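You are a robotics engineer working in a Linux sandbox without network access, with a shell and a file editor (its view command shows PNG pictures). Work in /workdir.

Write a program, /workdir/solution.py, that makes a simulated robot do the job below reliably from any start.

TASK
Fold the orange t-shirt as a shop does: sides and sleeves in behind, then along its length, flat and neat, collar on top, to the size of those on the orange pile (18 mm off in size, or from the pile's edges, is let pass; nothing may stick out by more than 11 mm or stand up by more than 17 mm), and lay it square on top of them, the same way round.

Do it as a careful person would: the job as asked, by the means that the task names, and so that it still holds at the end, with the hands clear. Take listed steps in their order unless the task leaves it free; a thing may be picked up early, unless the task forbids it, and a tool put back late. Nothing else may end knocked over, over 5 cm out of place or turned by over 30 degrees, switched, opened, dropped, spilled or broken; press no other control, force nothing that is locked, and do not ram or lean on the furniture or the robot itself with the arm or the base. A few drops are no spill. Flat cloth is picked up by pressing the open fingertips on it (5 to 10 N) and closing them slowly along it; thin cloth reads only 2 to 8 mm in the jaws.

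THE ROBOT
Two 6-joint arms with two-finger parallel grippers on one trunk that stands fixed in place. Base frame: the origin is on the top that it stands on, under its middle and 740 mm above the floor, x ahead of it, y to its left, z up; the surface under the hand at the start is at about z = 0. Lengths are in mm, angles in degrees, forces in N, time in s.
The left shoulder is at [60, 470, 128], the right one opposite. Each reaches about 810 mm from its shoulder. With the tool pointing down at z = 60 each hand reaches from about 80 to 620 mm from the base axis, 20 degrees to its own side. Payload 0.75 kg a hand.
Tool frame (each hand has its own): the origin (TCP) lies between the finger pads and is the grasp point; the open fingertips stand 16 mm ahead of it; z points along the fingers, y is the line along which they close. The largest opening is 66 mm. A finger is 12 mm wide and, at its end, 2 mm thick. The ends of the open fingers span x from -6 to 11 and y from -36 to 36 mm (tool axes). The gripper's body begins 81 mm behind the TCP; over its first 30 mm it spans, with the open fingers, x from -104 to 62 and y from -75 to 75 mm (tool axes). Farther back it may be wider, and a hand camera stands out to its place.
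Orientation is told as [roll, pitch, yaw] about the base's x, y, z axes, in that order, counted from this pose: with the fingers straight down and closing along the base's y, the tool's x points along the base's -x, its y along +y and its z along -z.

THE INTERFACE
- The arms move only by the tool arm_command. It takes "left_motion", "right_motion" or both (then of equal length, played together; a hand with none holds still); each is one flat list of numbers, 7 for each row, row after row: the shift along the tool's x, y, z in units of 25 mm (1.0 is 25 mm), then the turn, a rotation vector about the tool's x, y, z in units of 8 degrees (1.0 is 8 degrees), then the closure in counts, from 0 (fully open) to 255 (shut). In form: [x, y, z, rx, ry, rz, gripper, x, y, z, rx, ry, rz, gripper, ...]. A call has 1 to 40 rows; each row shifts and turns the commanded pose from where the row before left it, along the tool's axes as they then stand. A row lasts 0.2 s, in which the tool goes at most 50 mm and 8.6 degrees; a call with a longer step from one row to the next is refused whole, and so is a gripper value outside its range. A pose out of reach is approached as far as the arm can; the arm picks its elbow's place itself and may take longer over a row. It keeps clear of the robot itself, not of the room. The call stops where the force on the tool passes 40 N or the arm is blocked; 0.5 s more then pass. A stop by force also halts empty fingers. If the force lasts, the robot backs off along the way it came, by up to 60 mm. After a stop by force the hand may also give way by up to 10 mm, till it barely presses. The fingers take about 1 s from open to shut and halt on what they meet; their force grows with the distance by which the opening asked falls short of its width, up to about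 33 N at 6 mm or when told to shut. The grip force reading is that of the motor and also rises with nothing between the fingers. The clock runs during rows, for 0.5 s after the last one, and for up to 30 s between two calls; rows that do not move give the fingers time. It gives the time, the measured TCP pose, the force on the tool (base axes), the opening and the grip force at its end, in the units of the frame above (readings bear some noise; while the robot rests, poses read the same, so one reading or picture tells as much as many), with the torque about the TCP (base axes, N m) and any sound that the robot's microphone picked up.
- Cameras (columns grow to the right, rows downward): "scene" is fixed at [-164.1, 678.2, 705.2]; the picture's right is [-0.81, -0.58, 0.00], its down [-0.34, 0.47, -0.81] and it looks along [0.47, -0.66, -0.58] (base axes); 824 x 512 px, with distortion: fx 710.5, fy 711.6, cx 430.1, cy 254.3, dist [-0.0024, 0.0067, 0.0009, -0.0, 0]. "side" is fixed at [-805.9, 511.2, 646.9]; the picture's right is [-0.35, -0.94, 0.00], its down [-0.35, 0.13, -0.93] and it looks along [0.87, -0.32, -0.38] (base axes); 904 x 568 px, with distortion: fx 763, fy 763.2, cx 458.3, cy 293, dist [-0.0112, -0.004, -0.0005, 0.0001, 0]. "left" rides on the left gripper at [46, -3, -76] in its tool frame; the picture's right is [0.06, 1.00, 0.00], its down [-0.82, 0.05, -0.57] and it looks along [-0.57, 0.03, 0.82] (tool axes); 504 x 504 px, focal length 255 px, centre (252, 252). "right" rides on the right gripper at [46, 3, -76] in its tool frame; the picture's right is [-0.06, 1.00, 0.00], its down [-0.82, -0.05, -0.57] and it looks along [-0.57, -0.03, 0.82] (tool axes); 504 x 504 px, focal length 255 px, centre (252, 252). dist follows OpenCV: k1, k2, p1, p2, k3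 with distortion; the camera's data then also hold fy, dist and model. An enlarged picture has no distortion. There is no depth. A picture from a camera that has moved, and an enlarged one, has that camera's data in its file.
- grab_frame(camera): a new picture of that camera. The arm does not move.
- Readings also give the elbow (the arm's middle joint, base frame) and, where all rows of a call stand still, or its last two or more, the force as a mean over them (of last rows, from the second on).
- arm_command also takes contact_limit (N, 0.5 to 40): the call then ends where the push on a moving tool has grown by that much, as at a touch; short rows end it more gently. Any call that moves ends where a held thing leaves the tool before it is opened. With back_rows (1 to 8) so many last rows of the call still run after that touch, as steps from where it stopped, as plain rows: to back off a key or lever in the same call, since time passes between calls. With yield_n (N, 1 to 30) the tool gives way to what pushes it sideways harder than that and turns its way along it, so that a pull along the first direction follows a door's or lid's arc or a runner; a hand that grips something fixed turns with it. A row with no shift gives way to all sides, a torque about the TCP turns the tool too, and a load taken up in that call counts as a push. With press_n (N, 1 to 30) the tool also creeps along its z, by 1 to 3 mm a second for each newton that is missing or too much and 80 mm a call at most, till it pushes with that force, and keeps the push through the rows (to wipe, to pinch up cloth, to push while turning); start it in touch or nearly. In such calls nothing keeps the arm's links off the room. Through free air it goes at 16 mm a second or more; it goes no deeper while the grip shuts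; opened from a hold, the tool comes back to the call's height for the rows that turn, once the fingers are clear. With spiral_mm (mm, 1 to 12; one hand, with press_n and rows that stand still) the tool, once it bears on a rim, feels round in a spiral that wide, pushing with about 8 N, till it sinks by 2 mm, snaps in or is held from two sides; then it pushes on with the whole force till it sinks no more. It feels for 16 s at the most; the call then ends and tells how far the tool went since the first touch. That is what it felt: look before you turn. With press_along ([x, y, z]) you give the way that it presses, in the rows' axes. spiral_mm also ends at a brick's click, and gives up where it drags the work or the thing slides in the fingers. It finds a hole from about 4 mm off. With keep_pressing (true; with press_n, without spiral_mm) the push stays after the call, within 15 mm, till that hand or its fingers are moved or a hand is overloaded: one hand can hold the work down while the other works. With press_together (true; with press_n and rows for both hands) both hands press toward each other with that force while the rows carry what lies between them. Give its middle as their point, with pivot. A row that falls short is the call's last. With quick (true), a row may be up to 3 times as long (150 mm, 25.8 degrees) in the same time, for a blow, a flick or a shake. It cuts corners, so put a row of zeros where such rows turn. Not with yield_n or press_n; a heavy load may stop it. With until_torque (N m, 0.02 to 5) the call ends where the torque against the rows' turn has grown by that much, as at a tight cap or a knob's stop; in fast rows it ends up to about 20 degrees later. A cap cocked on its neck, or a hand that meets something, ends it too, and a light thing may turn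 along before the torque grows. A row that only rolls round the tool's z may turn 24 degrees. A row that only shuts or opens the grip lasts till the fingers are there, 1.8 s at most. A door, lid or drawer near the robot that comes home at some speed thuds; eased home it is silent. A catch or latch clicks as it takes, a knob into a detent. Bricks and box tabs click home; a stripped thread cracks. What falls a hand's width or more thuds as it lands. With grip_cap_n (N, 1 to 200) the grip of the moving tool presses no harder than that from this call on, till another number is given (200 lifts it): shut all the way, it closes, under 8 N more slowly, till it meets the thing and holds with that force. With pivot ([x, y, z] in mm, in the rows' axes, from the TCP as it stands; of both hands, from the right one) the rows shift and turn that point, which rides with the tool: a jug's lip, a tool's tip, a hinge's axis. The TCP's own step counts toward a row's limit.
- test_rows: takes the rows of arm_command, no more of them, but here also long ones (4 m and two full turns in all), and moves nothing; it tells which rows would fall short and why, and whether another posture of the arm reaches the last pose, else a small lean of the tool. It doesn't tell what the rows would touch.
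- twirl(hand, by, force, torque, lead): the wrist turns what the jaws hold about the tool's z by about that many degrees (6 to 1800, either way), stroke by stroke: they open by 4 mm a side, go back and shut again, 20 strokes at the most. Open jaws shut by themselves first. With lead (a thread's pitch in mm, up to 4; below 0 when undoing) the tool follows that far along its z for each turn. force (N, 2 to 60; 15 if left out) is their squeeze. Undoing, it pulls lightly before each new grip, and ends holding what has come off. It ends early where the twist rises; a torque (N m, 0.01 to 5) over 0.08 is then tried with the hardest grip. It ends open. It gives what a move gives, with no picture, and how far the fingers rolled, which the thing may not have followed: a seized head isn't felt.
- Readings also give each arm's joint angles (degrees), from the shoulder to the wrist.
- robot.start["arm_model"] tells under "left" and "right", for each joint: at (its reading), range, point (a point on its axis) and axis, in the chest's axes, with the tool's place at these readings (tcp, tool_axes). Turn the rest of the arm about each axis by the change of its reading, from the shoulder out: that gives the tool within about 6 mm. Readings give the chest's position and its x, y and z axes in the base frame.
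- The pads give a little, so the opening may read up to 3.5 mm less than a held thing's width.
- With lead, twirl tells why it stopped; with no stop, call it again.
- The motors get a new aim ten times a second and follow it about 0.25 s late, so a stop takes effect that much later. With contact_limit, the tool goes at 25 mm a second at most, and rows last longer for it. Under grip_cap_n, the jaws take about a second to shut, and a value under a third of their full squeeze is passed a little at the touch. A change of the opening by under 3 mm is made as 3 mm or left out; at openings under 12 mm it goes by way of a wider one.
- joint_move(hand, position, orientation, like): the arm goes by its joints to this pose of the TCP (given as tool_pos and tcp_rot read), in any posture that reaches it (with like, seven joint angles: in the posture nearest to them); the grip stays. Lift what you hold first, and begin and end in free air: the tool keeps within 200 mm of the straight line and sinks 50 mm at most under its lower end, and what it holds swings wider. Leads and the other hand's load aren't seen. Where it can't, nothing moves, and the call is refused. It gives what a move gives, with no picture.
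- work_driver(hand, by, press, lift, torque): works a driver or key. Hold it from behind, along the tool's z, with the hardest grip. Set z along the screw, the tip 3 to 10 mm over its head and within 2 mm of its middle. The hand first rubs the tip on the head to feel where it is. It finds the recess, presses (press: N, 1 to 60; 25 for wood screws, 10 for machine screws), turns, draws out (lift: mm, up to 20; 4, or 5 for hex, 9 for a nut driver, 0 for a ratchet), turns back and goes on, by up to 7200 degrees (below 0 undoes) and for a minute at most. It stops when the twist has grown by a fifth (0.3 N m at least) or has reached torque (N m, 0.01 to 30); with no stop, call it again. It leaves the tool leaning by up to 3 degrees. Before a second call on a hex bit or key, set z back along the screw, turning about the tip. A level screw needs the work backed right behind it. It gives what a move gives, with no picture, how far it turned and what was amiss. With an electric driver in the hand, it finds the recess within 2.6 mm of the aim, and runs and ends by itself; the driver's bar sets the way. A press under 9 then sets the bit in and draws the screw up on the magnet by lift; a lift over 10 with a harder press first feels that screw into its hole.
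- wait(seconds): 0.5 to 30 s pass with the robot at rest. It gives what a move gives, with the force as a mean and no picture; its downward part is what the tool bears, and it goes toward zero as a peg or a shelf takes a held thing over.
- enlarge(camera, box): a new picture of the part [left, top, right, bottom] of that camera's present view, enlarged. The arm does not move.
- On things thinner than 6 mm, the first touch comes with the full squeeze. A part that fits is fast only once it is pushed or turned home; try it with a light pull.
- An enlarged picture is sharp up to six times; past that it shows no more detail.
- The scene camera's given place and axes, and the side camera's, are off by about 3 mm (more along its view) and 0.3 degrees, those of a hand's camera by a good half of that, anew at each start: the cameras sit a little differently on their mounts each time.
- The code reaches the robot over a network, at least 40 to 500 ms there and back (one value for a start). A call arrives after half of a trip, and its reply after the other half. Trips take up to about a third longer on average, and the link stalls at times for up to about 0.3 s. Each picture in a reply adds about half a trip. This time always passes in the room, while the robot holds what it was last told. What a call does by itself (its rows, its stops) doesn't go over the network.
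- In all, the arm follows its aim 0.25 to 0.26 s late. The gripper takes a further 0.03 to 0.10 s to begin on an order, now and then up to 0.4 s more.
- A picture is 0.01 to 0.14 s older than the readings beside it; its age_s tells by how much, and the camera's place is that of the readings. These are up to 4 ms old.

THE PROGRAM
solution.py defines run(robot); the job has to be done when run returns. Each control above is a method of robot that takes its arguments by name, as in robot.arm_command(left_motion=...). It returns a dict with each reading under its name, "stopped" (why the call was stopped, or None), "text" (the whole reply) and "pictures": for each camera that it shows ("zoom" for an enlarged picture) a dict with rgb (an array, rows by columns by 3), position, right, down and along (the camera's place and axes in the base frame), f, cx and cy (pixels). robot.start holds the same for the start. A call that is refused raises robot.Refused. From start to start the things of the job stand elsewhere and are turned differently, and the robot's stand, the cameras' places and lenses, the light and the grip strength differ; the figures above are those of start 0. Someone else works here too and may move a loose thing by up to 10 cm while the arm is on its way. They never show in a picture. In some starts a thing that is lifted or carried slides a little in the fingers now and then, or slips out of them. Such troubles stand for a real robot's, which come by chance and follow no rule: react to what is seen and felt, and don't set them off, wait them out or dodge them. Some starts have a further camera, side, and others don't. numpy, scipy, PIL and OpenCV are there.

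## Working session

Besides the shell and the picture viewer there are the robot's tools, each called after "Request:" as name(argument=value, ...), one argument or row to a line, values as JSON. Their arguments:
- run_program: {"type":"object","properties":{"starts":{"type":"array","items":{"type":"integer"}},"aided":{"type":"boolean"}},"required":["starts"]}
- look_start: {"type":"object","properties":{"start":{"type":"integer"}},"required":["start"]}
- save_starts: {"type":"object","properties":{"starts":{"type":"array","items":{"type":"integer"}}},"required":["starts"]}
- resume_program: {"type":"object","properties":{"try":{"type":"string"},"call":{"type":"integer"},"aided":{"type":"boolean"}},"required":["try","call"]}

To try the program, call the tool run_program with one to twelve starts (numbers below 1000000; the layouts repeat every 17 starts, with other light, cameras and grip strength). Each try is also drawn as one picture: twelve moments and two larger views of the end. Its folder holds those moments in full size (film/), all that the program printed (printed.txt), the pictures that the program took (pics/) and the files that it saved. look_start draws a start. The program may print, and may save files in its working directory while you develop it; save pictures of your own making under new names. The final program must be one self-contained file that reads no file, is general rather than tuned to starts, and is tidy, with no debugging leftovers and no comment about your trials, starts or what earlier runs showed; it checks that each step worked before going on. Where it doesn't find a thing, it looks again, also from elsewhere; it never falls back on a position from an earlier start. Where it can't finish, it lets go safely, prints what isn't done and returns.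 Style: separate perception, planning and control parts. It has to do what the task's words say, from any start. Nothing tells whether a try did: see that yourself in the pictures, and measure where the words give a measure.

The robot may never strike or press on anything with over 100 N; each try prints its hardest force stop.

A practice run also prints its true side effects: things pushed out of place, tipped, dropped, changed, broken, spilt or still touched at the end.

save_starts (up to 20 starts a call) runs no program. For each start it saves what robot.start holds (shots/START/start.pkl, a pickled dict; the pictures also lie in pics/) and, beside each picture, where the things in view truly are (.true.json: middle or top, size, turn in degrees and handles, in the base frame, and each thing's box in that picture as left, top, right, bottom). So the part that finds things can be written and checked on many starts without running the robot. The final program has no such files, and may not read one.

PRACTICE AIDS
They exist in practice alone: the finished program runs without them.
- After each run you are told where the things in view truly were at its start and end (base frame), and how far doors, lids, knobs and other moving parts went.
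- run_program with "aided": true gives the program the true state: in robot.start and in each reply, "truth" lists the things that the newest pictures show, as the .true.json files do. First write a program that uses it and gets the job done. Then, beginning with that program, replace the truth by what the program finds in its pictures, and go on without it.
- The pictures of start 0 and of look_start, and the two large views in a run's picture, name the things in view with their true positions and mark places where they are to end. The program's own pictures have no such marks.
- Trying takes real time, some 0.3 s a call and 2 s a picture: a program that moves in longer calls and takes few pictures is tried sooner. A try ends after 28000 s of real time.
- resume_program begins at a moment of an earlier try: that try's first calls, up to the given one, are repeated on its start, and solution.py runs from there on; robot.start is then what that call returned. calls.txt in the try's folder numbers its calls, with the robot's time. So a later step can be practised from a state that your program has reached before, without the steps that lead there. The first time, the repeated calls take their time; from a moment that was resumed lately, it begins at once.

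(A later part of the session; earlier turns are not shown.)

```bash
cd /workdir && cat src/57_moves.py src/70_rig.py src/75_skills.py
```

```text
# =============================================================================
# Planning: whole moves
# =============================================================================

PUSH_HEIGHT, PAT_HEIGHT = 9.0, PILE_HEIGHT + 4.0


def plan_drawing_out(hand, tip, posture, line, pile):
    """The path on which one hand lifts the cloth till it hangs free and draws it out along a line."""
    end = at_height(line.point(490.0, 0.0), 75.0)
    routes, _ = laying_routes({hand: tip}, {hand: end}, line.ahead, 555.0, run_up=-65.0)
    turns = ease(np.linspace(0, 1.6, len(routes[hand]))) * wrap(bearing(end - SHOULDER[hand]) - posture[1]) * 0.7
    return plan_carry(routes, {hand: posture}, turns, pile)[0]


def plan_shaking_out(starts, span, frame, site):
    """The paths on which both hands lift the cloth, taut between them, and lay it out in a frame."""
    tips, postures = ({hand: start[k] for hand, start in starts.items()} for k in (0, 1))
    across = left_of(frame.ahead) * np.sign(frame.ahead[0]) * (span / 2 + TAUT)
    ends = {hand: site.above(frame.centre + SIDE[hand] * across, 10.0) for hand in HANDS}
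    routes, turns = laying_routes(tips, ends, frame.ahead, 360.0, 25.0)
    return plan_carry(routes, postures, turns, site.pile)[0]


def plan_lay(grasp, hand, middle, ahead, pile, floor=0.0, peels=(None,)):
    """Paths that take the shirt up and draw it out till the hands are either side of `middle`; None if the arms can't."""
    hold, axes = grasp.hold, np.array([ahead, left_of(ahead)])
    span, line = norm(grasp.points[0] - grasp.points[1]), hold.grips[0] - hold.grips[1]
    slack = np.clip(norm(line) - span, 0.0, 16.0) if hold is BY_HEM else 0.0
    arm = unit(line) @ axes * ((span + slack) / 2 + (TAUT / 2 if hold is BY_WAIST else TAUT))
    ends = {who: at_height(middle + way * arm, floor + hold.touch.height) for who, way in ((hand, 1), (OTHER[hand], -1))}
    for run_up, peel in itertools.product((hold.run_up, 15.0), peels):
        routes, turns = laying_routes(grasp.tips(hand), ends, hold.way @ axes, hold.depth, run_up, floor, peel)
        paths, cost = plan_pinch_and_carry(grasp.pinches(hand), routes, turns, pile)
        trace("lay plan", run_up, cost, turns[-1])
        if cost < AWKWARD:
            return paths
    return None


def plan_lay_in_frame(grasp, hand, goal, pile):
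    return plan_lay(grasp, hand, goal.point(*grasp.hold.grips.mean(0) - 6.0 * grasp.hold.way), goal.ahead, pile)


def plan_tuck(grasp, hand, strip, pile):
    """Paths that fold a side in where the shirt lies; None if the arms can't."""
    routes = tucking_routes(grasp.tips(hand), grasp.hold.way @ strip.axes(), grasp.hold.touch.height)
    paths, cost = plan_pinch_and_carry(grasp.pinches(hand), routes, 0.0, pile)
    trace("tuck plan", cost)
    return paths if cost < AWKWARD else None


def plan_stacking(grasp, hand, strip, pile):
    """Paths that lift the strip by its waist and lay it, doubled, on the pile; None if the arms can't."""
    middle = pile.point(WAIST_ALLOWANCE - PACKET_LENGTH / 2, 0.0)
    peels = [part * BY_WAIST.depth * strip.ahead for part in (0.8, 0.4, 0.0)]
    return plan_lay(grasp, hand, middle, pile.ahead, pile, PILE_HEIGHT, peels)


def sliding_path(tips, spins, leans):
    axes = leaned(heading(spins) * leans[:, None], spins)
    return Path(tips - TIP * axes[..., 2], axes)


def plan_drag(pile, goal, height, count=13):
    """The hand and the path that slide the pile to the goal under the open fingertips; None if there is no way."""
    shift, leans, best = goal.centre - pile.centre, np.arange(-45.0, 46.0, 3.75), (np.inf,)
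    for hand, grip, spin in itertools.product(HANDS, np.mgrid[-70:71:35.0, -60:61:30.0].reshape(2, -1).T, np.arange(0.0, 360.0, 22.5)):
        tips = at_height(np.linspace(0.0, shift, count) + pile.point(*grip), height)
        costs = pinch_cost(hand, tips[:, None], np.full((count, len(leans)), spin), np.tile(leans, (count, 1)))
        lead = grip @ pile.axes() - 25.0 * unit(shift)
        cost = costs.min(1).max() + (dot(lead, unit(shift)) / 50.0) ** 2 + (dot(lead, left_of(unit(shift))) / 25.0) ** 2
        if cost < best[0]:
            lean = ndimage.gaussian_filter1d(leans[costs.argmin(1)], 1.0, mode="nearest")
            best = cost, hand, sliding_path(tips, np.full(count, spin), lean)
    trace("drag plan", best[0], pile.local(goal.centre))
    return best[1:] or None


def sweeps(edges, facing):
    """Ways for the fingers' leading edges to pass through as many of these places as can be: count, cost, hand and path."""
    for hand, flip in itertools.product(HANDS, (1, -1)):
        tips, spins, costs = pushing_postures(hand, flip, edges, facing)
        count = np.cumprod(costs.min(1) < HARD_PUSH).sum()
        if count > 3:
            leans = flip * ndimage.gaussian_filter1d(PUSH_LEANS[costs[:count].argmin(1)], 1.5, mode="nearest")
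            yield count, costs[:count].min(1).max(), hand, sliding_path(tips[:count], spins[:count], leans)


def plan_push(site, pile, goal):
    """The hand and the path of the push that brings the pile nearest to the goal, and its shift; None if none helps."""
    wanted = goal.centre - pile.centre
    best = np.inf, None
    for way in heading(bearing(wanted) + np.arange(-60.0, 61.0, 15.0)):
        touch, facing = foot_contact(pile, way)
        shifts = np.linspace(0.0, way @ wanted, 16)[:, None] * way
        if site.room_for(pile.centre + shifts).min() > min(site.room_for(np.array([pile.centre, goal.centre])).min(), 0.0) - 12.0:
            edges = at_height(pile.centre + touch + np.vstack([-PUSH_GAP * facing, shifts]), PUSH_HEIGHT)
            for count, cost, hand, path in sweeps(edges, facing):
                shift = shifts[count - 2]
                total = norm(wanted - shift) + 2.0 * cost + 3.0 * pushing_costs(pile, pile.centre + shift[None], goal.centre)[0]
                if total < best[0] and norm(wanted - shift) < norm(wanted) - 6.0:
                    best = total, (hand, path, shift)
    trace("push plan", pile.local(goal.centre), best[0], *([best[1][0], best[1][2] @ pile.axes().T] if best[1] else []))
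    return best[1]


def plan_pat(place, outward, overhang):
    """The hand and the path that pat in cloth which stands out over the pile's edge at this place; None if no hand can."""
    edges = at_height(place + np.linspace(overhang + 20.0, -V['pat_in'], 6)[:, None] * outward, PAT_HEIGHT)
    options = [option for option in sweeps(edges, -outward) if option[0] == len(edges)]
    return min(options, key=lambda option: option[1])[2:] if options else None


def pat_place(over, places):
    """The middle of the part of an edge that stands out most."""
    weight = np.maximum(over - over.max() + 5.0, 0.0)
    return np.clip(weight @ places / weight.sum(), *np.sort(places[[2, -3]], 0))


def home_between(found, now):
    """Where a pile that has shifted since it was found is to end: near both places, as far as that can be."""
    back = found.centre - now.centre
    return replace(now, centre=now.centre + back * min(0.5, 35.0 / max(norm(back), 1.0)))

# =============================================================================
# Control
# =============================================================================

OPEN, SHUT = 0, 255
JOINT_FRICTION = 3.2                         # N; it shows as an upward force on a hand that moves down


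def closure_for(opening):
    return int(round(255 * (1 - opening / FULL_OPENING)))


def stepped(pose, row):
    tcp, axes = pose
    return tcp + axes @ row[:3], axes @ from_rotvec(row[3:6])


class Rig:
    """The two arms and the cameras, in true (calibrated) coordinates."""

    def __init__(self, robot):
        self.robot = robot
        self.reading = robot.start
        self.calibration = Calibration(robot.start)
        self.aim = {hand: read_pose(robot.start, hand) for hand in HANDS}
        self.closure = {hand: closure_for(min(self.gap(hand), FULL_OPENING)) for hand in HANDS}

    def gap(self, hand):
        return self.reading[hand + "_finger_gap"]

    def pressure(self, hand):
        """The force with which a hand that has come down presses on what is under it."""
        return self.reading[hand + "_wrist_force"][2] - JOINT_FRICTION

    def joints(self, hand):
        return inverse(hand, *read_pose(self.reading, hand)) + self.calibration.joint_offsets(hand)

    def pose(self, hand):
        return forward(hand, self.joints(hand))

    def target(self, hand):
        """The pose that the hand was last told to take."""
        return forward(hand, inverse(hand, *self.aim[hand]) + self.calibration.joint_offsets(hand))

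    def tip(self, hand):
        tcp, axes = self.pose(hand)
        return tcp + TIP * axes[:, 2]

    def look(self, camera):
        return View(camera, self.robot.grab_frame(camera=camera)["pictures"][camera], self.calibration)

    def zoom(self, camera, box):
        reply = self.robot.enlarge(camera=camera, box=[int(edge) for edge in box])
        return View(camera, reply["pictures"]["zoom"], self.calibration)

    def send(self, rows, **options):
        """Play rows (shift, turn and closure for each hand); returns how many were played before the call ended."""
        motions = {hand + "_motion": np.round(np.asarray(part, float) / [25, 25, 25, 8, 8, 8, 1], 5).ravel().tolist()
                   for hand, part in rows.items()}
        try:
            self.reading = self.robot.arm_command(**motions, **options)
        except self.robot.Refused as refusal:
            self.reading = self.robot.wait(seconds=0.5)
            self.aim.update({hand: read_pose(self.reading, hand) for hand in rows})
            raise Trouble("the robot refused a move") from refusal
        aims = {hand: list(itertools.accumulate(part, stepped, initial=self.aim[hand])) for hand, part in rows.items()}
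        stopped = self.reading["stopped"]
        ends = [int(row) for row in re.findall(r"(?:stopped in|as the arm can:) row (\d+)", self.reading["text"])]
        played = min(ends + [len(part) for part in rows.values() if not (stopped and ends)],
                     key=lambda row: sum(norm(aims[hand][row][0] - read_pose(self.reading, hand)[0]) for hand in rows))
        for hand, part in rows.items():
            self.closure[hand] = int(part[played - 1][6])
            rebased = stopped or "press_n" in options or hand + " hand out of reach" in self.reading["text"]
            self.aim[hand] = read_pose(self.reading, hand) if rebased else aims[hand][played]
        if stopped and "held thing" not in stopped:
            raise Trouble("the arms were stopped on their way")
        return played

    def follow(self, paths, speed=45.0, turning=8.0, closure=None, rest=0, **options):
        """Move the hands together along their paths, at most `speed` mm and `turning` degrees a row."""
        count = max(len(path.tcp) for path in paths.values())
        paths = {hand: path.stretched(count) for hand, path in paths.items()}
        effort = np.max([path.effort(speed, turning) for path in paths.values()], 0)
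        effort = np.r_[0.0, np.cumsum(effort + 1e-6)]
        steps = np.ones(int(np.ceil(effort[-1] + 0.8 * (effort[-1] > 1.2))))
        steps[[0, -1]] = 0.6
        index = np.r_[np.interp(np.cumsum(steps) / steps.sum() * effort[-1], effort, np.arange(count)), [count - 1.0] * rest]
        while len(index):
            rows = {}
            for hand, path in paths.items():
                told = self._as_told(hand, path.at(index[:40]))
                rows[hand] = np.column_stack([told, np.full(len(told), (closure or {}).get(hand, self.closure[hand]))])
            longest = max(max(norm(part[:, :3]).max() / 50.0, norm(part[:, 3:6]).max() / 8.6) for part in rows.values())
            index = index[self.send(rows, **options, **({"quick": True} if longest > 0.995 else {})):]

    def _as_told(self, hand, path):
        """The steps, in the tool's own axes, that make the true hand pass through these poses."""
        joints = nearest_joints(hand, path.tcp, path.axes) - self.calibration.joint_offsets(hand)
        joints = nearest_joints(hand, *forward(hand, joints))
        told = straight_path(self.aim[hand]) + Path(*forward(hand, joints))
        before = np.swapaxes(told.axes[:-1], 1, 2)
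        return np.column_stack([np.einsum("nij,nj->ni", before, np.diff(told.tcp, axis=0)),
                                to_rotvec(before @ told.axes[1:])])

    def travel(self, goals, closure=None, rest=0):
        """Move empty hands through the air to these poses, one after the other if they would meet."""
        paths = {hand: free_path(hand, self.target(hand), goal, floor=130.0) for hand, goal in goals.items()}
        turns = [list(paths)]
        if len(paths) == 2:
            spheres = {hand: arm_spheres(hand, path.tcp, path.axes) for hand, path in paths.items()}
            if arms_gap(*spheres.values())[3:-3].min() < 5.0:
                first = max(paths, key=lambda hand: min(arms_gap(spheres[hand], spheres[OTHER[hand]][0]).min(),
                                                        arms_gap(spheres[hand][-1], spheres[OTHER[hand]]).min()))
                turns = [[first], [OTHER[first]]]
        for hands in turns:
            self.follow({hand: paths[hand] for hand in hands}, speed=70.0, turning=16.0, closure=closure, rest=rest)

    def shift(self, shifts, **options):
        """Move the hands by these vectors without turning them."""
        paths = {}
        for hand, vector in shifts.items():
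            tcp, axes = self.target(hand)
            paths[hand] = straight_path((tcp, axes), (tcp + vector, axes))
        self.follow(paths, **options)

    def fingers(self, closures, rows=4):
        """Open or shut the fingers over so many rows, in which the hands all but stand still."""
        steps = np.outer((-1.0) ** np.arange(rows + 1), [0.0, 0.0, 0.6, 0.0, 0.0, 0.0])
        share = np.minimum(np.arange(1, rows + 2) / rows, 1.0)
        ramps = {hand: np.column_stack([steps, np.round(self.closure[hand] + share * (goal - self.closure[hand]))])
                 for hand, goal in closures.items()}
        if self.send(ramps) < rows:
            self.send({hand: np.r_[np.zeros(6), goal][None] for hand, goal in closures.items()})


class Handler:
    """What the hands can do with cloth: look at it, pinch it, carry it and let it go."""
    HOVER = 24.0

    def __init__(self, rig):
        self.rig = rig
        self.lookouts = Lookouts(rig.calibration)
        self.holding = set()

    def look_at(self, points, rounds=1, hands=HANDS, used=None):
        """Pictures of these points, from places that differ."""
        rig, seen, views = self.rig, np.zeros(len(points)), []
        used = {hand: [] for hand in hands} if used is None else used
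        for _ in range(rounds):
            goals = {}
            for hand in hands:
                joints, seen = self.lookouts.choose(hand, points, seen, rig.joints(hand), used[hand])
                used[hand].append(joints)
                goals[hand] = forward(hand, joints)
            with suppress(Trouble):
                rig.travel(goals, closure={hand: OPEN for hand in hands}, rest=1)
            views += [rig.look(hand) for hand in hands]
        return views

    def start_of(self, hand):
        """A hand's fingertips, and its tilt and spin, from which its next path begins."""
        tcp, axes = self.rig.target(hand)
        return tcp + TIP * axes[:, 2], tilt_and_spin(axes)

    def aim_error(self, hand, pose):
        return pose[0] + TIP * pose[1][:, 2] - self.rig.tip(hand)

    def press(self, poses, opening, force):
        """Set the open fingertips down on the cloth in these poses, and press with this force."""
        rig = self.rig
        goals = {hand: (tcp + 60.0 * UP, axes) for hand, (tcp, axes) in poses.items()}
        for hand in set(HANDS) - set(poses) - self.holding:
            goals[hand] = parked(hand)
        rig.travel(goals, closure={hand: closure_for(opening) for hand in poses})
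        rig.follow({hand: straight_path(rig.target(hand), (tcp + self.HOVER * UP, axes)) for hand, (tcp, axes) in poses.items()},
                   speed=25.0)
        rig.shift({hand: self.aim_error(hand, pose) + pressing_offset(hand, *pose, force) for hand, pose in poses.items()}, speed=12.0)
        for _ in range(3):
            excess = {hand: rig.pressure(hand) - force for hand in poses}
            amends = {hand: np.clip(excess[hand], -8.0, 12.0) * compliance(hand, poses[hand][0]) * UP
                      for hand in poses if not -2.5 < excess[hand] < 6.0}
            if not amends:
                break
            rig.shift(amends, speed=12.0, rest=1)
        return {hand: rig.pressure(hand) for hand in poses}

    def drag(self, hand, path):
        """Slide the pile along under the open fingertips."""
        self.press({hand: (path.tcp[0], path.axes[0])}, FULL_OPENING, 11.0)
        depth = self.rig.target(hand)[0][2] - path.tcp[0, 2]
        self.rig.follow({hand: Path(path.tcp + depth * UP, path.axes)}, speed=24.0, turning=6.0, press_n=8.0)
        trace("dragged", self.aim_error(hand, (path.tcp[-1], path.axes[-1])), self.rig.pressure(hand))
        self.rig.shift({hand: 60.0 * UP}, speed=25.0)

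    def push(self, hand, path, opening=FULL_OPENING):
        """Come down at the start of a level path, sweep along it with the open fingers, back off and rise."""
        rig, start = self.rig, (path.tcp[0], path.axes[0])
        rig.travel({hand: (at_height(start[0], 140.0), start[1]), OTHER[hand]: parked(OTHER[hand])}, closure={hand: closure_for(opening)})
        rig.follow({hand: straight_path(rig.target(hand), (start[0] + 6.0 * UP, start[1]))}, speed=25.0)
        error = self.aim_error(hand, start) + 6.0 * UP
        rig.follow({hand: straight_path(rig.target(hand)) + Path(path.tcp + error, path.axes)}, speed=22.0, turning=6.0)
        trace("pushed", error, self.aim_error(hand, (path.tcp[-1], path.axes[-1])), tilt_and_spin(path.axes[-1])[0], rig.pressure(hand))
        tcp, axes = rig.target(hand)
        back = tcp + 22.0 * unit((path.tcp[0] - path.tcp[1]) * [1, 1, 0]) + 8.0 * UP
        rig.follow({hand: straight_path((tcp, axes), (back, axes), (at_height(back, 140.0), axes))}, speed=25.0)

    def pinch(self, poses, touch=Touch()):
        """Pinch up the cloth in these poses; raises Trouble if a hand stays empty."""
        force = self.press(poses, touch.opening, touch.force)
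        self.holding |= set(poses)
        self.rig.fingers({hand: SHUT for hand in poses}, touch.rows)
        trace("pinched", *[x for h in poses for x in (h, self.aim_error(h, poses[h]), self.rig.gap(h), tilt_and_spin(poses[h][1])[0], force[h])])
        self.check_hold()

    def empty(self):
        """The hands that should hold cloth and don't."""
        return sorted(hand for hand in self.holding if self.rig.gap(hand) < 0.8)

    def check_hold(self):
        if self.empty():
            raise Trouble("the %s hand holds no cloth" % self.empty()[0])

    def carry(self, paths, speed):
        self.rig.follow(paths, speed=speed)
        self.check_hold()

    def lay(self, paths, hold, frame):
        """Pinch the cloth at the start of these paths, carry it along them and let it go at their end, in this frame."""
        self.pinch({hand: (path.tcp[0], path.axes[0]) for hand, path in paths.items()}, hold.touch)
        self.carry(paths, hold.speed)
        if hold not in (BY_SLEEVES, BY_HEM):
            self.rig.shift({hand: self.aim_error(hand, (path.tcp[-1], path.axes[-1])) for hand, path in paths.items()}, speed=10.0, rest=1)
        trace("placed", *[x for h, p in paths.items() for x in (h, self.rig.tip(h), self.aim_error(h, (p.tcp[-1], p.axes[-1])), tilt_and_spin(p.axes[-1])[0], self.rig.pressure(h))])
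        self.let_go(list(paths), hold.touch.release, hold.touch.stroke * hold.way @ frame.axes())

    def let_go(self, hands, opening=Touch.release, stroke=np.zeros(2)):
        """Open the fingers, draw them off the cloth along a vector, and rise."""
        self.rig.fingers({hand: closure_for(opening) for hand in hands}, rows=3)
        self.holding -= set(hands)
        paths = {}
        for hand in hands:
            tip, (tilt, spin) = self.start_of(hand)
            route = tip + at_height(np.outer([0.0, 0.5, 1.0, 1.0, 1.0], stroke), np.array([0.0, 1.0, 3.0, 35.0, 70.0]))
            paths[hand] = carry_path(hand, route, spin, tilt, None, wish=tilt)[0]
        self.rig.follow(paths, speed=25.0)

    def put_down(self):
        """Lower whatever the hands still hold towards the middle of the table, let it go, and lift them clear."""
        for hand in sorted(HANDS, key=lambda hand: (hand in self.holding, self.rig.gap(hand))):
            tip, (tilt, spin) = self.start_of(hand)
            with suppress(Trouble):
                if hand in self.holding and hand not in self.empty() and tip[2] > 110.0:
                    route = np.linspace(tip, at_height(MIDDLE + [0.0, SIDE[hand] * 110.0], 85.0), 15)
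                    self.rig.follow({hand: carry_path(hand, route, spin, tilt, None)[0]}, speed=35.0)
            with suppress(Trouble):
                if hand in self.holding or tip[2] < 110.0:
                    self.let_go([hand])
                if tip[2] > 110.0:
                    self.rig.travel({hand: parked(hand)})
        self.holding.clear()


def compliance(hand, place):
    """By how many mm the soft arm gives for each newton with which it presses on this place."""
    return (norm((place - SHOULDER[hand])[:2]) / 570.0) ** 2


def pressing_offset(hand, tcp, axes, force):
    """Where to aim from a place on the table so that the soft arm, which slides outward, presses on that place."""
    lean = np.sqrt(max(1 - axes[2, 2] ** 2, 0.0))
    touch = 1.6 + lean * (11.0 if axes[2, 0] < 0 else 6.0)
    return at_height(-0.3 * force * unit((tcp - SHOULDER[hand])[:2]), touch - force * compliance(hand, tcp))


def parked(hand):
    """A pose on the hand's own side, out of the other one's way."""
    return np.array([330.0, SIDE[hand] * 450.0, 260.0]), TOOL_DOWN
```

```bash
cd /workdir && cat src/00_head.py src/35_pile.py src/45_folded.py dev/e6.py dev/rec.py
```

```text
"""Spread a crumpled t-shirt, fold it as a shop does and lay it square on the pile.

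Lengths are in mm and angles in degrees, in the robot's base frame; the table is z = 0.
The parts are: geometry, perception, planning, control, and the job that ties them together.
"""
import itertools
import re
from contextlib import suppress
from dataclasses import dataclass, replace
from functools import cache

import cv2
import numpy as np
from scipy import ndimage
from scipy.spatial import cKDTree
from scipy.spatial.transform import Rotation

HANDS = ("left", "right")
SIDE = {"left": 1.0, "right": -1.0}
OTHER = {"left": "right", "right": "left"}
UP = np.array([0.0, 0.0, 1.0])


class Trouble(Exception):
    """A step could not be done."""



# =============================================================================
# Perception: the print and the pile
# =============================================================================

PACKET_LENGTH, PACKET_WIDTH = PILE_SIZE = np.array([244.0, 215.0])      # a folded shirt, as on the pile
PILE_HEIGHT, LOADED_HEIGHT = 42.0, 62.0      # of the pile without and with the new shirt
DISC_RADIUS = 47.0                           # the print: a pale disc with a dark eye ...
TEXT_BELOW_DISC, TEXT_SIZE = 80.0, (26.0, 150.0)   # ... and a line of text on the side away from the collar


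def find_disc(rgb, grid):
    """Where a top-down picture shows the printed disc most clearly: its middle and a score up to 1."""
    orange, value = is_orange(rgb), rgb.max(-1).astype(np.float32)
    if not orange.any():
        return None, 0.0
    pale = ~orange & (value > 0.8 * np.median(value[orange]))
    reach = int((DISC_RADIUS + 18) / grid.step)
    radius = norm(np.stack(np.mgrid[-reach:reach + 1, -reach:reach + 1], -1)) * grid.step

    def share(mask, inner, outer):
        ring = ((radius >= inner) & (radius < outer)).astype(np.float32)
        return cv2.filter2D(mask.astype(np.float32), -1, ring / ring.sum(), borderType=cv2.BORDER_CONSTANT)

    score = (share(pale, 20, DISC_RADIUS) * share(orange, DISC_RADIUS, DISC_RADIUS + 16)
             * (0.3 + 0.7 * share(~pale, 0, 12)))
    best = np.unravel_index(score.argmax(), grid.shape)
    return grid.to_table(best[::-1]), float(score[best])


def print_direction(rgb, grid, disc):
    """The unit vector from the text to the disc, which points at the collar, and how clear the text is."""
    orange = is_orange(rgb)
    pale = (~orange & (rgb.max(-1) > 0.8 * np.median(rgb.max(-1)[orange]))).astype(np.float32)
    angles = np.arange(0.0, 360.0, 1.0)
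    ahead = heading(angles)[:, None, None]

    def band(mask, first, last):
        down = np.arange(first, last + 1, 3.0)[:, None, None]
        across = np.linspace(-0.5, 0.5, 40)[:, None] * TEXT_SIZE[1]
        return grid.sample(mask, disc - down * ahead + across * left_of(ahead)).mean((1, 2))

    near, far = TEXT_BELOW_DISC - TEXT_SIZE[0] / 2, TEXT_BELOW_DISC + TEXT_SIZE[0] / 2
    score = band(pale, near, far) * band(orange, near - 14, near - 2) * (0.5 + 0.5 * band(orange, far + 2, far + 8))
    score = ndimage.gaussian_filter1d(score, 2.0, mode="wrap")
    return heading(angles[score.argmax()]), float(score.max())


@dataclass
class Print(Box):
    """The print on a shirt that lies face up: the middle of its disc, the way to the collar, and its height."""
    height: float = 0.0


def sharpest(views, point, count=5):
    """The views that show most detail at this point, the best first."""
    def detail(view):
        sight = point - view.position
        return view.shows(point) * view.focal[0] * sight[2] ** 2 / norm(sight) ** 3

    return sorted(views, key=detail, reverse=True)[:count]


def find_print(views, near, height):
    """The print near a place and at about this height, from the rays of all views that show it; None if none does."""
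    grid = Grid(near - 190.0, near + 190.0, 1.5)
    sightings = []
    for view in views:
        disc, score = find_disc(view.top_down(view.rgb, grid, height), grid)
        if score > 0.55:
            sight = at_height(disc, height) - view.position
            sightings.append((view, unit(sight), view.focal[0] * sight[2] ** 2 / norm(sight) ** 3))
    if not sightings:
        return None
    seen, rays, weights = (list(part) for part in zip(*sightings))
    rays, weights, origins = np.array(rays), np.array(weights) ** 2, np.array([view.position for view in seen])
    across_ray = np.eye(3) - rays[:, :, None] * rays[:, None]
    trust, prior = weights / weights.max(), np.diag([0.0, 0.0, 0.01])
    for _ in range(6):
        middle = np.linalg.solve(np.einsum("n,nij->ij", trust, across_ray) + prior,
                                 np.einsum("n,nij,nj->i", trust, across_ray, origins) + prior[2] * height)
        miss = norm(np.einsum("nij,nj->ni", across_ray, middle - origins))
        trust = weights / weights.max() / (1 + (miss / 3.0) ** 2)
    grid = Grid(middle[:2] - 135.0, middle[:2] + 135.0, 1.5)
    directions = [print_direction(seen[k].top_down(seen[k].rgb, grid, middle[2]), grid, middle[:2]) for k in np.argsort(-trust)[:5]]
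    ahead = unit(sum(direction * score ** 2 for direction, score in directions))
    return Print(middle[:2], ahead, 2 * DISC_RADIUS, 2 * DISC_RADIUS, middle[2])


def measure_pile(views, mark):
    """The outline of the folded shirt that bears this print; None if its edges aren't seen."""
    views = sharpest(views, at_height(mark.centre, mark.height), 7)
    slants = np.array([edge_lines(view, mark)[1:, 1] for view in views])
    if np.isnan(slants).all():
        return None
    frame = replace(mark, ahead=heading(bearing(mark.ahead) + 0.6 * np.nanmedian(slants)))
    reaches = np.fmin.reduce([edge_lines(view, frame)[:, 0] for view in views]).reshape(2, 2)
    offsets = (reaches - PILE_SIZE[:, None] / 2) * [1, -1]
    if np.isnan(offsets).all(1).any():
        return None
    return Box(frame.point(*np.nanmean(offsets, 1)), frame.ahead, *reaches.sum(1))


def edge_lines(view, mark):
    """The cloth's edges ahead of, behind, left and right of a print: how far out, and how slanted."""
    grid = Grid(mark.centre - 200.0, mark.centre + 200.0, 1.0)
    rgb = view.top_down(view.rgb, grid, mark.height - 10.0)
    usable = view.top_down(usable_pixels(view, None) * np.uint8(255), grid, mark.height - 10.0) > 250
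    orange = is_orange(rgb)
    bare = ~orange & (rgb.max(-1) > 42) & usable
    out, aside = np.arange(175.0, 80.0, -1.0), np.linspace(-75.0, 75.0, 31)
    lines = np.full((4, 2), np.nan)
    for line, way in zip(lines, (mark.ahead, -mark.ahead, left_of(mark.ahead), -left_of(mark.ahead))):
        spots = mark.centre + out[:, None, None] * way + aside[:, None] * left_of(way)
        edge = (grid.sample(orange, spots) > 0.5).argmax(0)
        clear = (edge > 5) & (grid.sample(bare, spots)[edge - 5, np.arange(len(aside))] > 0.5)
        if clear.sum() > 15:
            line[:] = np.percentile(out[edge[clear]], 90), -np.degrees(np.polyfit(aside[clear], out[edge[clear]], 1)[0])
    return lines


def cloth_in_view(views):
    """The places that any cloth covers, and the middles of the two clearest printed discs on it."""
    grid = Grid((-250.0, -750.0), (900.0, 750.0), 3.0)
    top = TopView(views, grid, 30.0)
    cloth, discs = grid.morph(top.cloth, cv2.MORPH_OPEN, 12), []
    rgb = top.rgb * grid.morph(cloth, cv2.MORPH_DILATE, 20)[..., None]
    for _ in range(2):
        disc, score = find_disc(rgb, grid)
        if score > 0.2:
            discs.append(disc)
            rgb[norm(grid.points() - disc) < 110.0] = 0
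    return grid.points()[cloth], discs


def find_pile(views):
    """The printed patch of cloth that has the size and the height of the pile, and its print; None if there is none."""
    best = 45.0, None
    for disc in cloth_in_view(views)[1]:
        mark = find_print(views, disc, PILE_HEIGHT)
        outline = mark and measure_pile(views, mark)
        if outline:
            misfit = np.nan_to_num(np.abs([outline.length, outline.width] - PILE_SIZE), nan=12.0).sum() + abs(mark.height - PILE_HEIGHT)
            if misfit < best[0]:
                best = misfit, (replace(outline, length=PACKET_LENGTH, width=PACKET_WIDTH), mark)
    return best[1]


def overhangs(views, pile):
    """How far cloth stands out over the pile's front, rear, left and right edges, as (edge, place along it) arrays.

    Returns the distances, the places on the edges, and the edges' outward directions.
    """
    outward = np.array([pile.ahead, -pile.ahead, left_of(pile.ahead), -left_of(pile.ahead)])
    halves = np.repeat(PILE_SIZE / 2, 2)
    aside = np.linspace(-1.0, 1.0, 21) * (halves[::-1, None] - 6.0)
    places = pile.centre + (halves[:, None] * outward)[:, None] + aside[..., None] * left_of(outward)[:, None]
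    out = np.arange(-25.0, 70.0)
    points = at_height(places[:, :, None] + out[:, None] * outward[:, None, None], PILE_HEIGHT + 6.0)
    free = np.zeros(points.shape[:-1], bool)
    for view in views:
        bare = usable_pixels(view, None) & ~ndimage.binary_fill_holes(is_orange(view.rgb)) & ~is_dark(view.rgb)
        column, row = np.moveaxis(view.project(points), -1, 0)
        free |= ndimage.map_coordinates(bare.astype(np.float32), [row, column], order=1) > 0.5
    solid = ndimage.binary_opening(~free, np.ones((1, 1, 5), bool))
    return np.where(solid, out + 1.0, out[0]).max(-1), places, outward


# =============================================================================
# Perception: the shirt while it is being folded
# =============================================================================

# With both sides folded in, the strip is so wide at its waist. It narrows towards the collar,
# since the shoulders open out a little while they hang free in the last fold.
STRIP_WIDTH, TAPER = 201.0, 0.01


def half_width(along):
    return STRIP_WIDTH / 2 - TAPER * along


def straight_edge(top, frame, side):
    """The line that the outline follows along one side of a frame: offset, slope, and how far it strays; None if unseen."""
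    if not top.shows_cloth():
        return None
    outline = Outline.of(top)
    along, across = (frame.local(outline.points) * [1, side]).T
    on_edge = outline.real & (side * outline.normals @ left_of(frame.ahead) > 0.7) & (along > -215) & (along < 190) & (across > 30)
    if on_edge.sum() < 50:
        return None
    along, across, weight = along[on_edge], across[on_edge], np.ones(on_edge.sum())
    for _ in range(5):
        slope, offset = np.polyfit(along, across, 1, w=weight)
        misses = across - offset - slope * along
        weight = 1 / np.sqrt(1 + (misses / 3.0) ** 2)
    return offset, slope, np.percentile(np.abs(misses), 97)


def cloth_ends(top, frame, across):
    """How far along a frame the cloth begins and ends, at this distance from its middle line."""
    along = np.arange(-320.0, 321.0)
    covered = top.grid.sample(top.mask, frame.point(along[:, None], across + np.linspace(-10.0, 10.0, 5))).mean(1) > 0.5
    return along[covered][[0, -1]] if covered.any() else np.zeros(2)


def centred(top, strip):
    """The strip, slid along till it ends at the cloth's neck points, with the length that the cloth has."""
    hem, neck = np.mean([cloth_ends(top, strip, side * NECK_POINT[1]) for side in (1, -1)], 0) + [0.0, 3.0]
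    return replace(strip, centre=strip.point(neck - NECK_POINT[0], 0.0), length=neck - hem)


def is_regular(top, strip, strays):
    """Whether a strip with such uneven creases is straight enough, has its full length and has the print in its middle."""
    disc = print_offset(top, strip)
    trace("regular", strip.length, strip.width, strays, disc)
    return disc is not None and norm(disc) < V['disc_tol'] and strays < V['stray_tol'] and abs(strip.length - SHIRT_LENGTH) < V['length_tol']


def measure_half_folded(top, expected, side):
    """The strip that begins at the crease of a shirt with one side folded in; None if that fold is amiss."""
    crease = straight_edge(top, expected, side)
    if crease is None:
        return None
    offset, slope, strays = crease
    angle = bearing(expected.ahead) + side * np.degrees(np.arctan(slope + TAPER))
    strip = centred(top, Box(expected.point(0.0, side * (offset - STRIP_WIDTH / 2)), heading(angle), SHIRT_LENGTH, STRIP_WIDTH))
    hem, shoulder = cloth_ends(top, strip, -side * STRIP_WIDTH / 2)
    trace("half", offset, np.degrees(slope), hem, shoulder)
    return strip if is_regular(top, strip, strays) and shoulder - hem > 395.0 else None


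def measure_strip(top, expected):
    """The strip that is left with both sides folded in; None if it isn't straight, even and of the right size."""
    edges = [straight_edge(top, expected, side) for side in (1, -1)]
    if None in edges:
        return None
    (left, left_slope, left_strays), (right, right_slope, right_strays) = edges
    angle = bearing(expected.ahead) + np.degrees(np.arctan((left_slope - right_slope) / 2))
    strip = centred(top, Box(expected.point(0.0, (left - right) / 2), heading(angle), SHIRT_LENGTH, left + right))
    ends = np.array([HEM_CORNER[0], SHOULDER_END[0]])
    misfit = strip.width + (left_slope + right_slope) * ends - 2 * half_width(ends)
    trace("strip", strip.width + (left_slope + right_slope) * ends, misfit)
    return strip if is_regular(top, strip, max(left_strays, right_strays)) and np.abs(misfit).max() < V['width_tol'] else None

BASE=dict(time=380.,disc_tol=30.,stray_tol=20.,width_tol=40.,length_tol=50.,tuck_in=160.,tuck_up=165.,pat_min=8.,pat_in=2.,pat_open=40.)
def DEV_zoom(job,tag,centre=None,half=300.):
    if tag not in('first','strip','stacked','back'): return
    rig=job.rig
    if centre is None: P=job.top.grid.points()[job.top.mask]; centre=(P.min(0)+P.max(0))/2
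    for name,pic in rig.robot.start['pictures'].items():
        if name in HANDS: continue
        v=View(name,pic,rig.calibration); px=v.project(np.vstack([at_height(centre+heading(np.arange(0,360,30.))*half,z) for z in(0.,70.)])); H,W=v.rgb.shape[:2]
        lo,hi=np.maximum(px.min(0),0),np.minimum(px.max(0),[W,H])
        if (hi-lo>40).all():
            try: rig.zoom(name,[*lo,*hi])
            except Exception as e: trace('zoom refused',e)
    trace('zoomed',tag); truth()
def DEV_look(job,tag): DEV_zoom(job,tag,job.pile.centre,185.)
def DEV_apply(V):
    global STRIP_WIDTH,TAPER,WAIST_ALLOWANCE
    STRIP_WIDTH,TAPER=V.get('strip',(STRIP_WIDTH,TAPER)); WAIST_ALLOWANCE=V.get('waist_end',WAIST_ALLOWANCE)
    object.__setattr__(BY_WAIST,'grips',pair(V.get('waist',BY_WAIST.grips[0,0]),STRIP_WIDTH/2-V.get('waist_in',46.)))
    for side,h in BY_SIDE.items(): object.__setattr__(h,'grips',np.array([on_crease(203.0, side), on_crease(-230.0, side)]))
    for name,holds in dict(hem=[BY_HEM],side=BY_SIDE.values(),waist_touch=[BY_WAIST],sleeve=[BY_SLEEVES]).items():
        for h in holds: object.__setattr__(h,'touch',replace(h.touch,**V.get(name,{})))
def experiment(rec):
    global trace, truth, V
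    trace=rec.note
    def truth():
        for t in rec.truth or []:
            if t['name']=='orange t-shirt': rec.note('truth',np.array(t['own_corners']+[t['neck']]),100*t['lies_open'],t['top_z'])
            elif t['name'].startswith('folded'): rec.note('ptruth',np.array(t['centre']),t['yaw']+90)
    key=round(float(np.sum(np.array(rec.start['pictures']['scene']['position'])*[1,7,31])),1)
    V={**BASE,**VARIANTS.get(key,{})}; trace(VARIANTS.get(key))
    DEV_apply(V); job=Job(rec)
    try: job.run()
    except Trouble as t: trace('gave up',t); print('gave up',t); job.hands.put_down()

# ---- development recorder ----
import pickle as _pickle, time as _time, traceback as _tb
class Recorder:
    def __init__(s,robot):
        s._r=robot; s.start=robot.start; s.Refused=robot.Refused; s.log=[('start',{},s._slim(robot.start))]; s.truth=robot.start.get('truth'); s.f=open('trace.txt','w'); s.t=0; s.t0=_time.time(); s.extra={}
    def _slim(s,o):
        o=dict(o); o['pictures']={c:{**p,'rgb':cv2.imencode('.png',p['rgb'])[1].tobytes()} for c,p in o.get('pictures',{}).items()}; return o
    def note(s,*a):
        t=' '.join(str(np.round(x,1).tolist()) if isinstance(x,(np.ndarray,float)) else str(x) for x in a); s.f.write(f'# {t}\n'); s.f.flush(); s.log.append(('note',{},t))
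    def __getattr__(s,name):
        def call(**k):
            t=_time.time(); o=getattr(s._r,name)(**k); dt=_time.time()-t
            s.log.append((name,k,s._slim(o))); s.truth=o.get('truth') or s.truth
            n=sum(1 for e in s.log if e[0] not in('note','start'))
            if 'left_tool_pos' in o:
                hs=[h for h in HANDS if h+'_motion' in k] or HANDS
                odd=[l for l in o['text'].split('\n') if not l.startswith(('time_s','left_','right_','chest','left joints','right joints'))]
                s.f.write(f"{n} {name} rows={len(k.get(hs[0]+'_motion',[]))//7} t={o['time_s']} real={dt:.0f} { {a:b for a,b in k.items() if 'motion' not in a} } "+' '.join(f"{h[0]}:{o[h+'_tool_pos']} F{o[h+'_wrist_force']} g{o[h+'_finger_gap']}" for h in hs)+(f" STOP {o['stopped']}" if o['stopped'] else '')+(' '+str(odd) if odd else '')+'\n')
            else: s.f.write(f"{n} {name} {k} real={dt:.0f}\n")
            s.f.flush(); return o
        return call
    def shirt(s):
        return [t for t in s.truth if t['name']=='orange t-shirt'][0]
    def close(s):
        _pickle.dump((s.log,s.extra),open('log.pkl','wb')); print('real',round(_time.time()-s.t0))
def run(robot):
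    rec=Recorder(robot)
    try: experiment(rec)
    except Exception: print(_tb.format_exc()[-900:])
    finally: rec.close()
```

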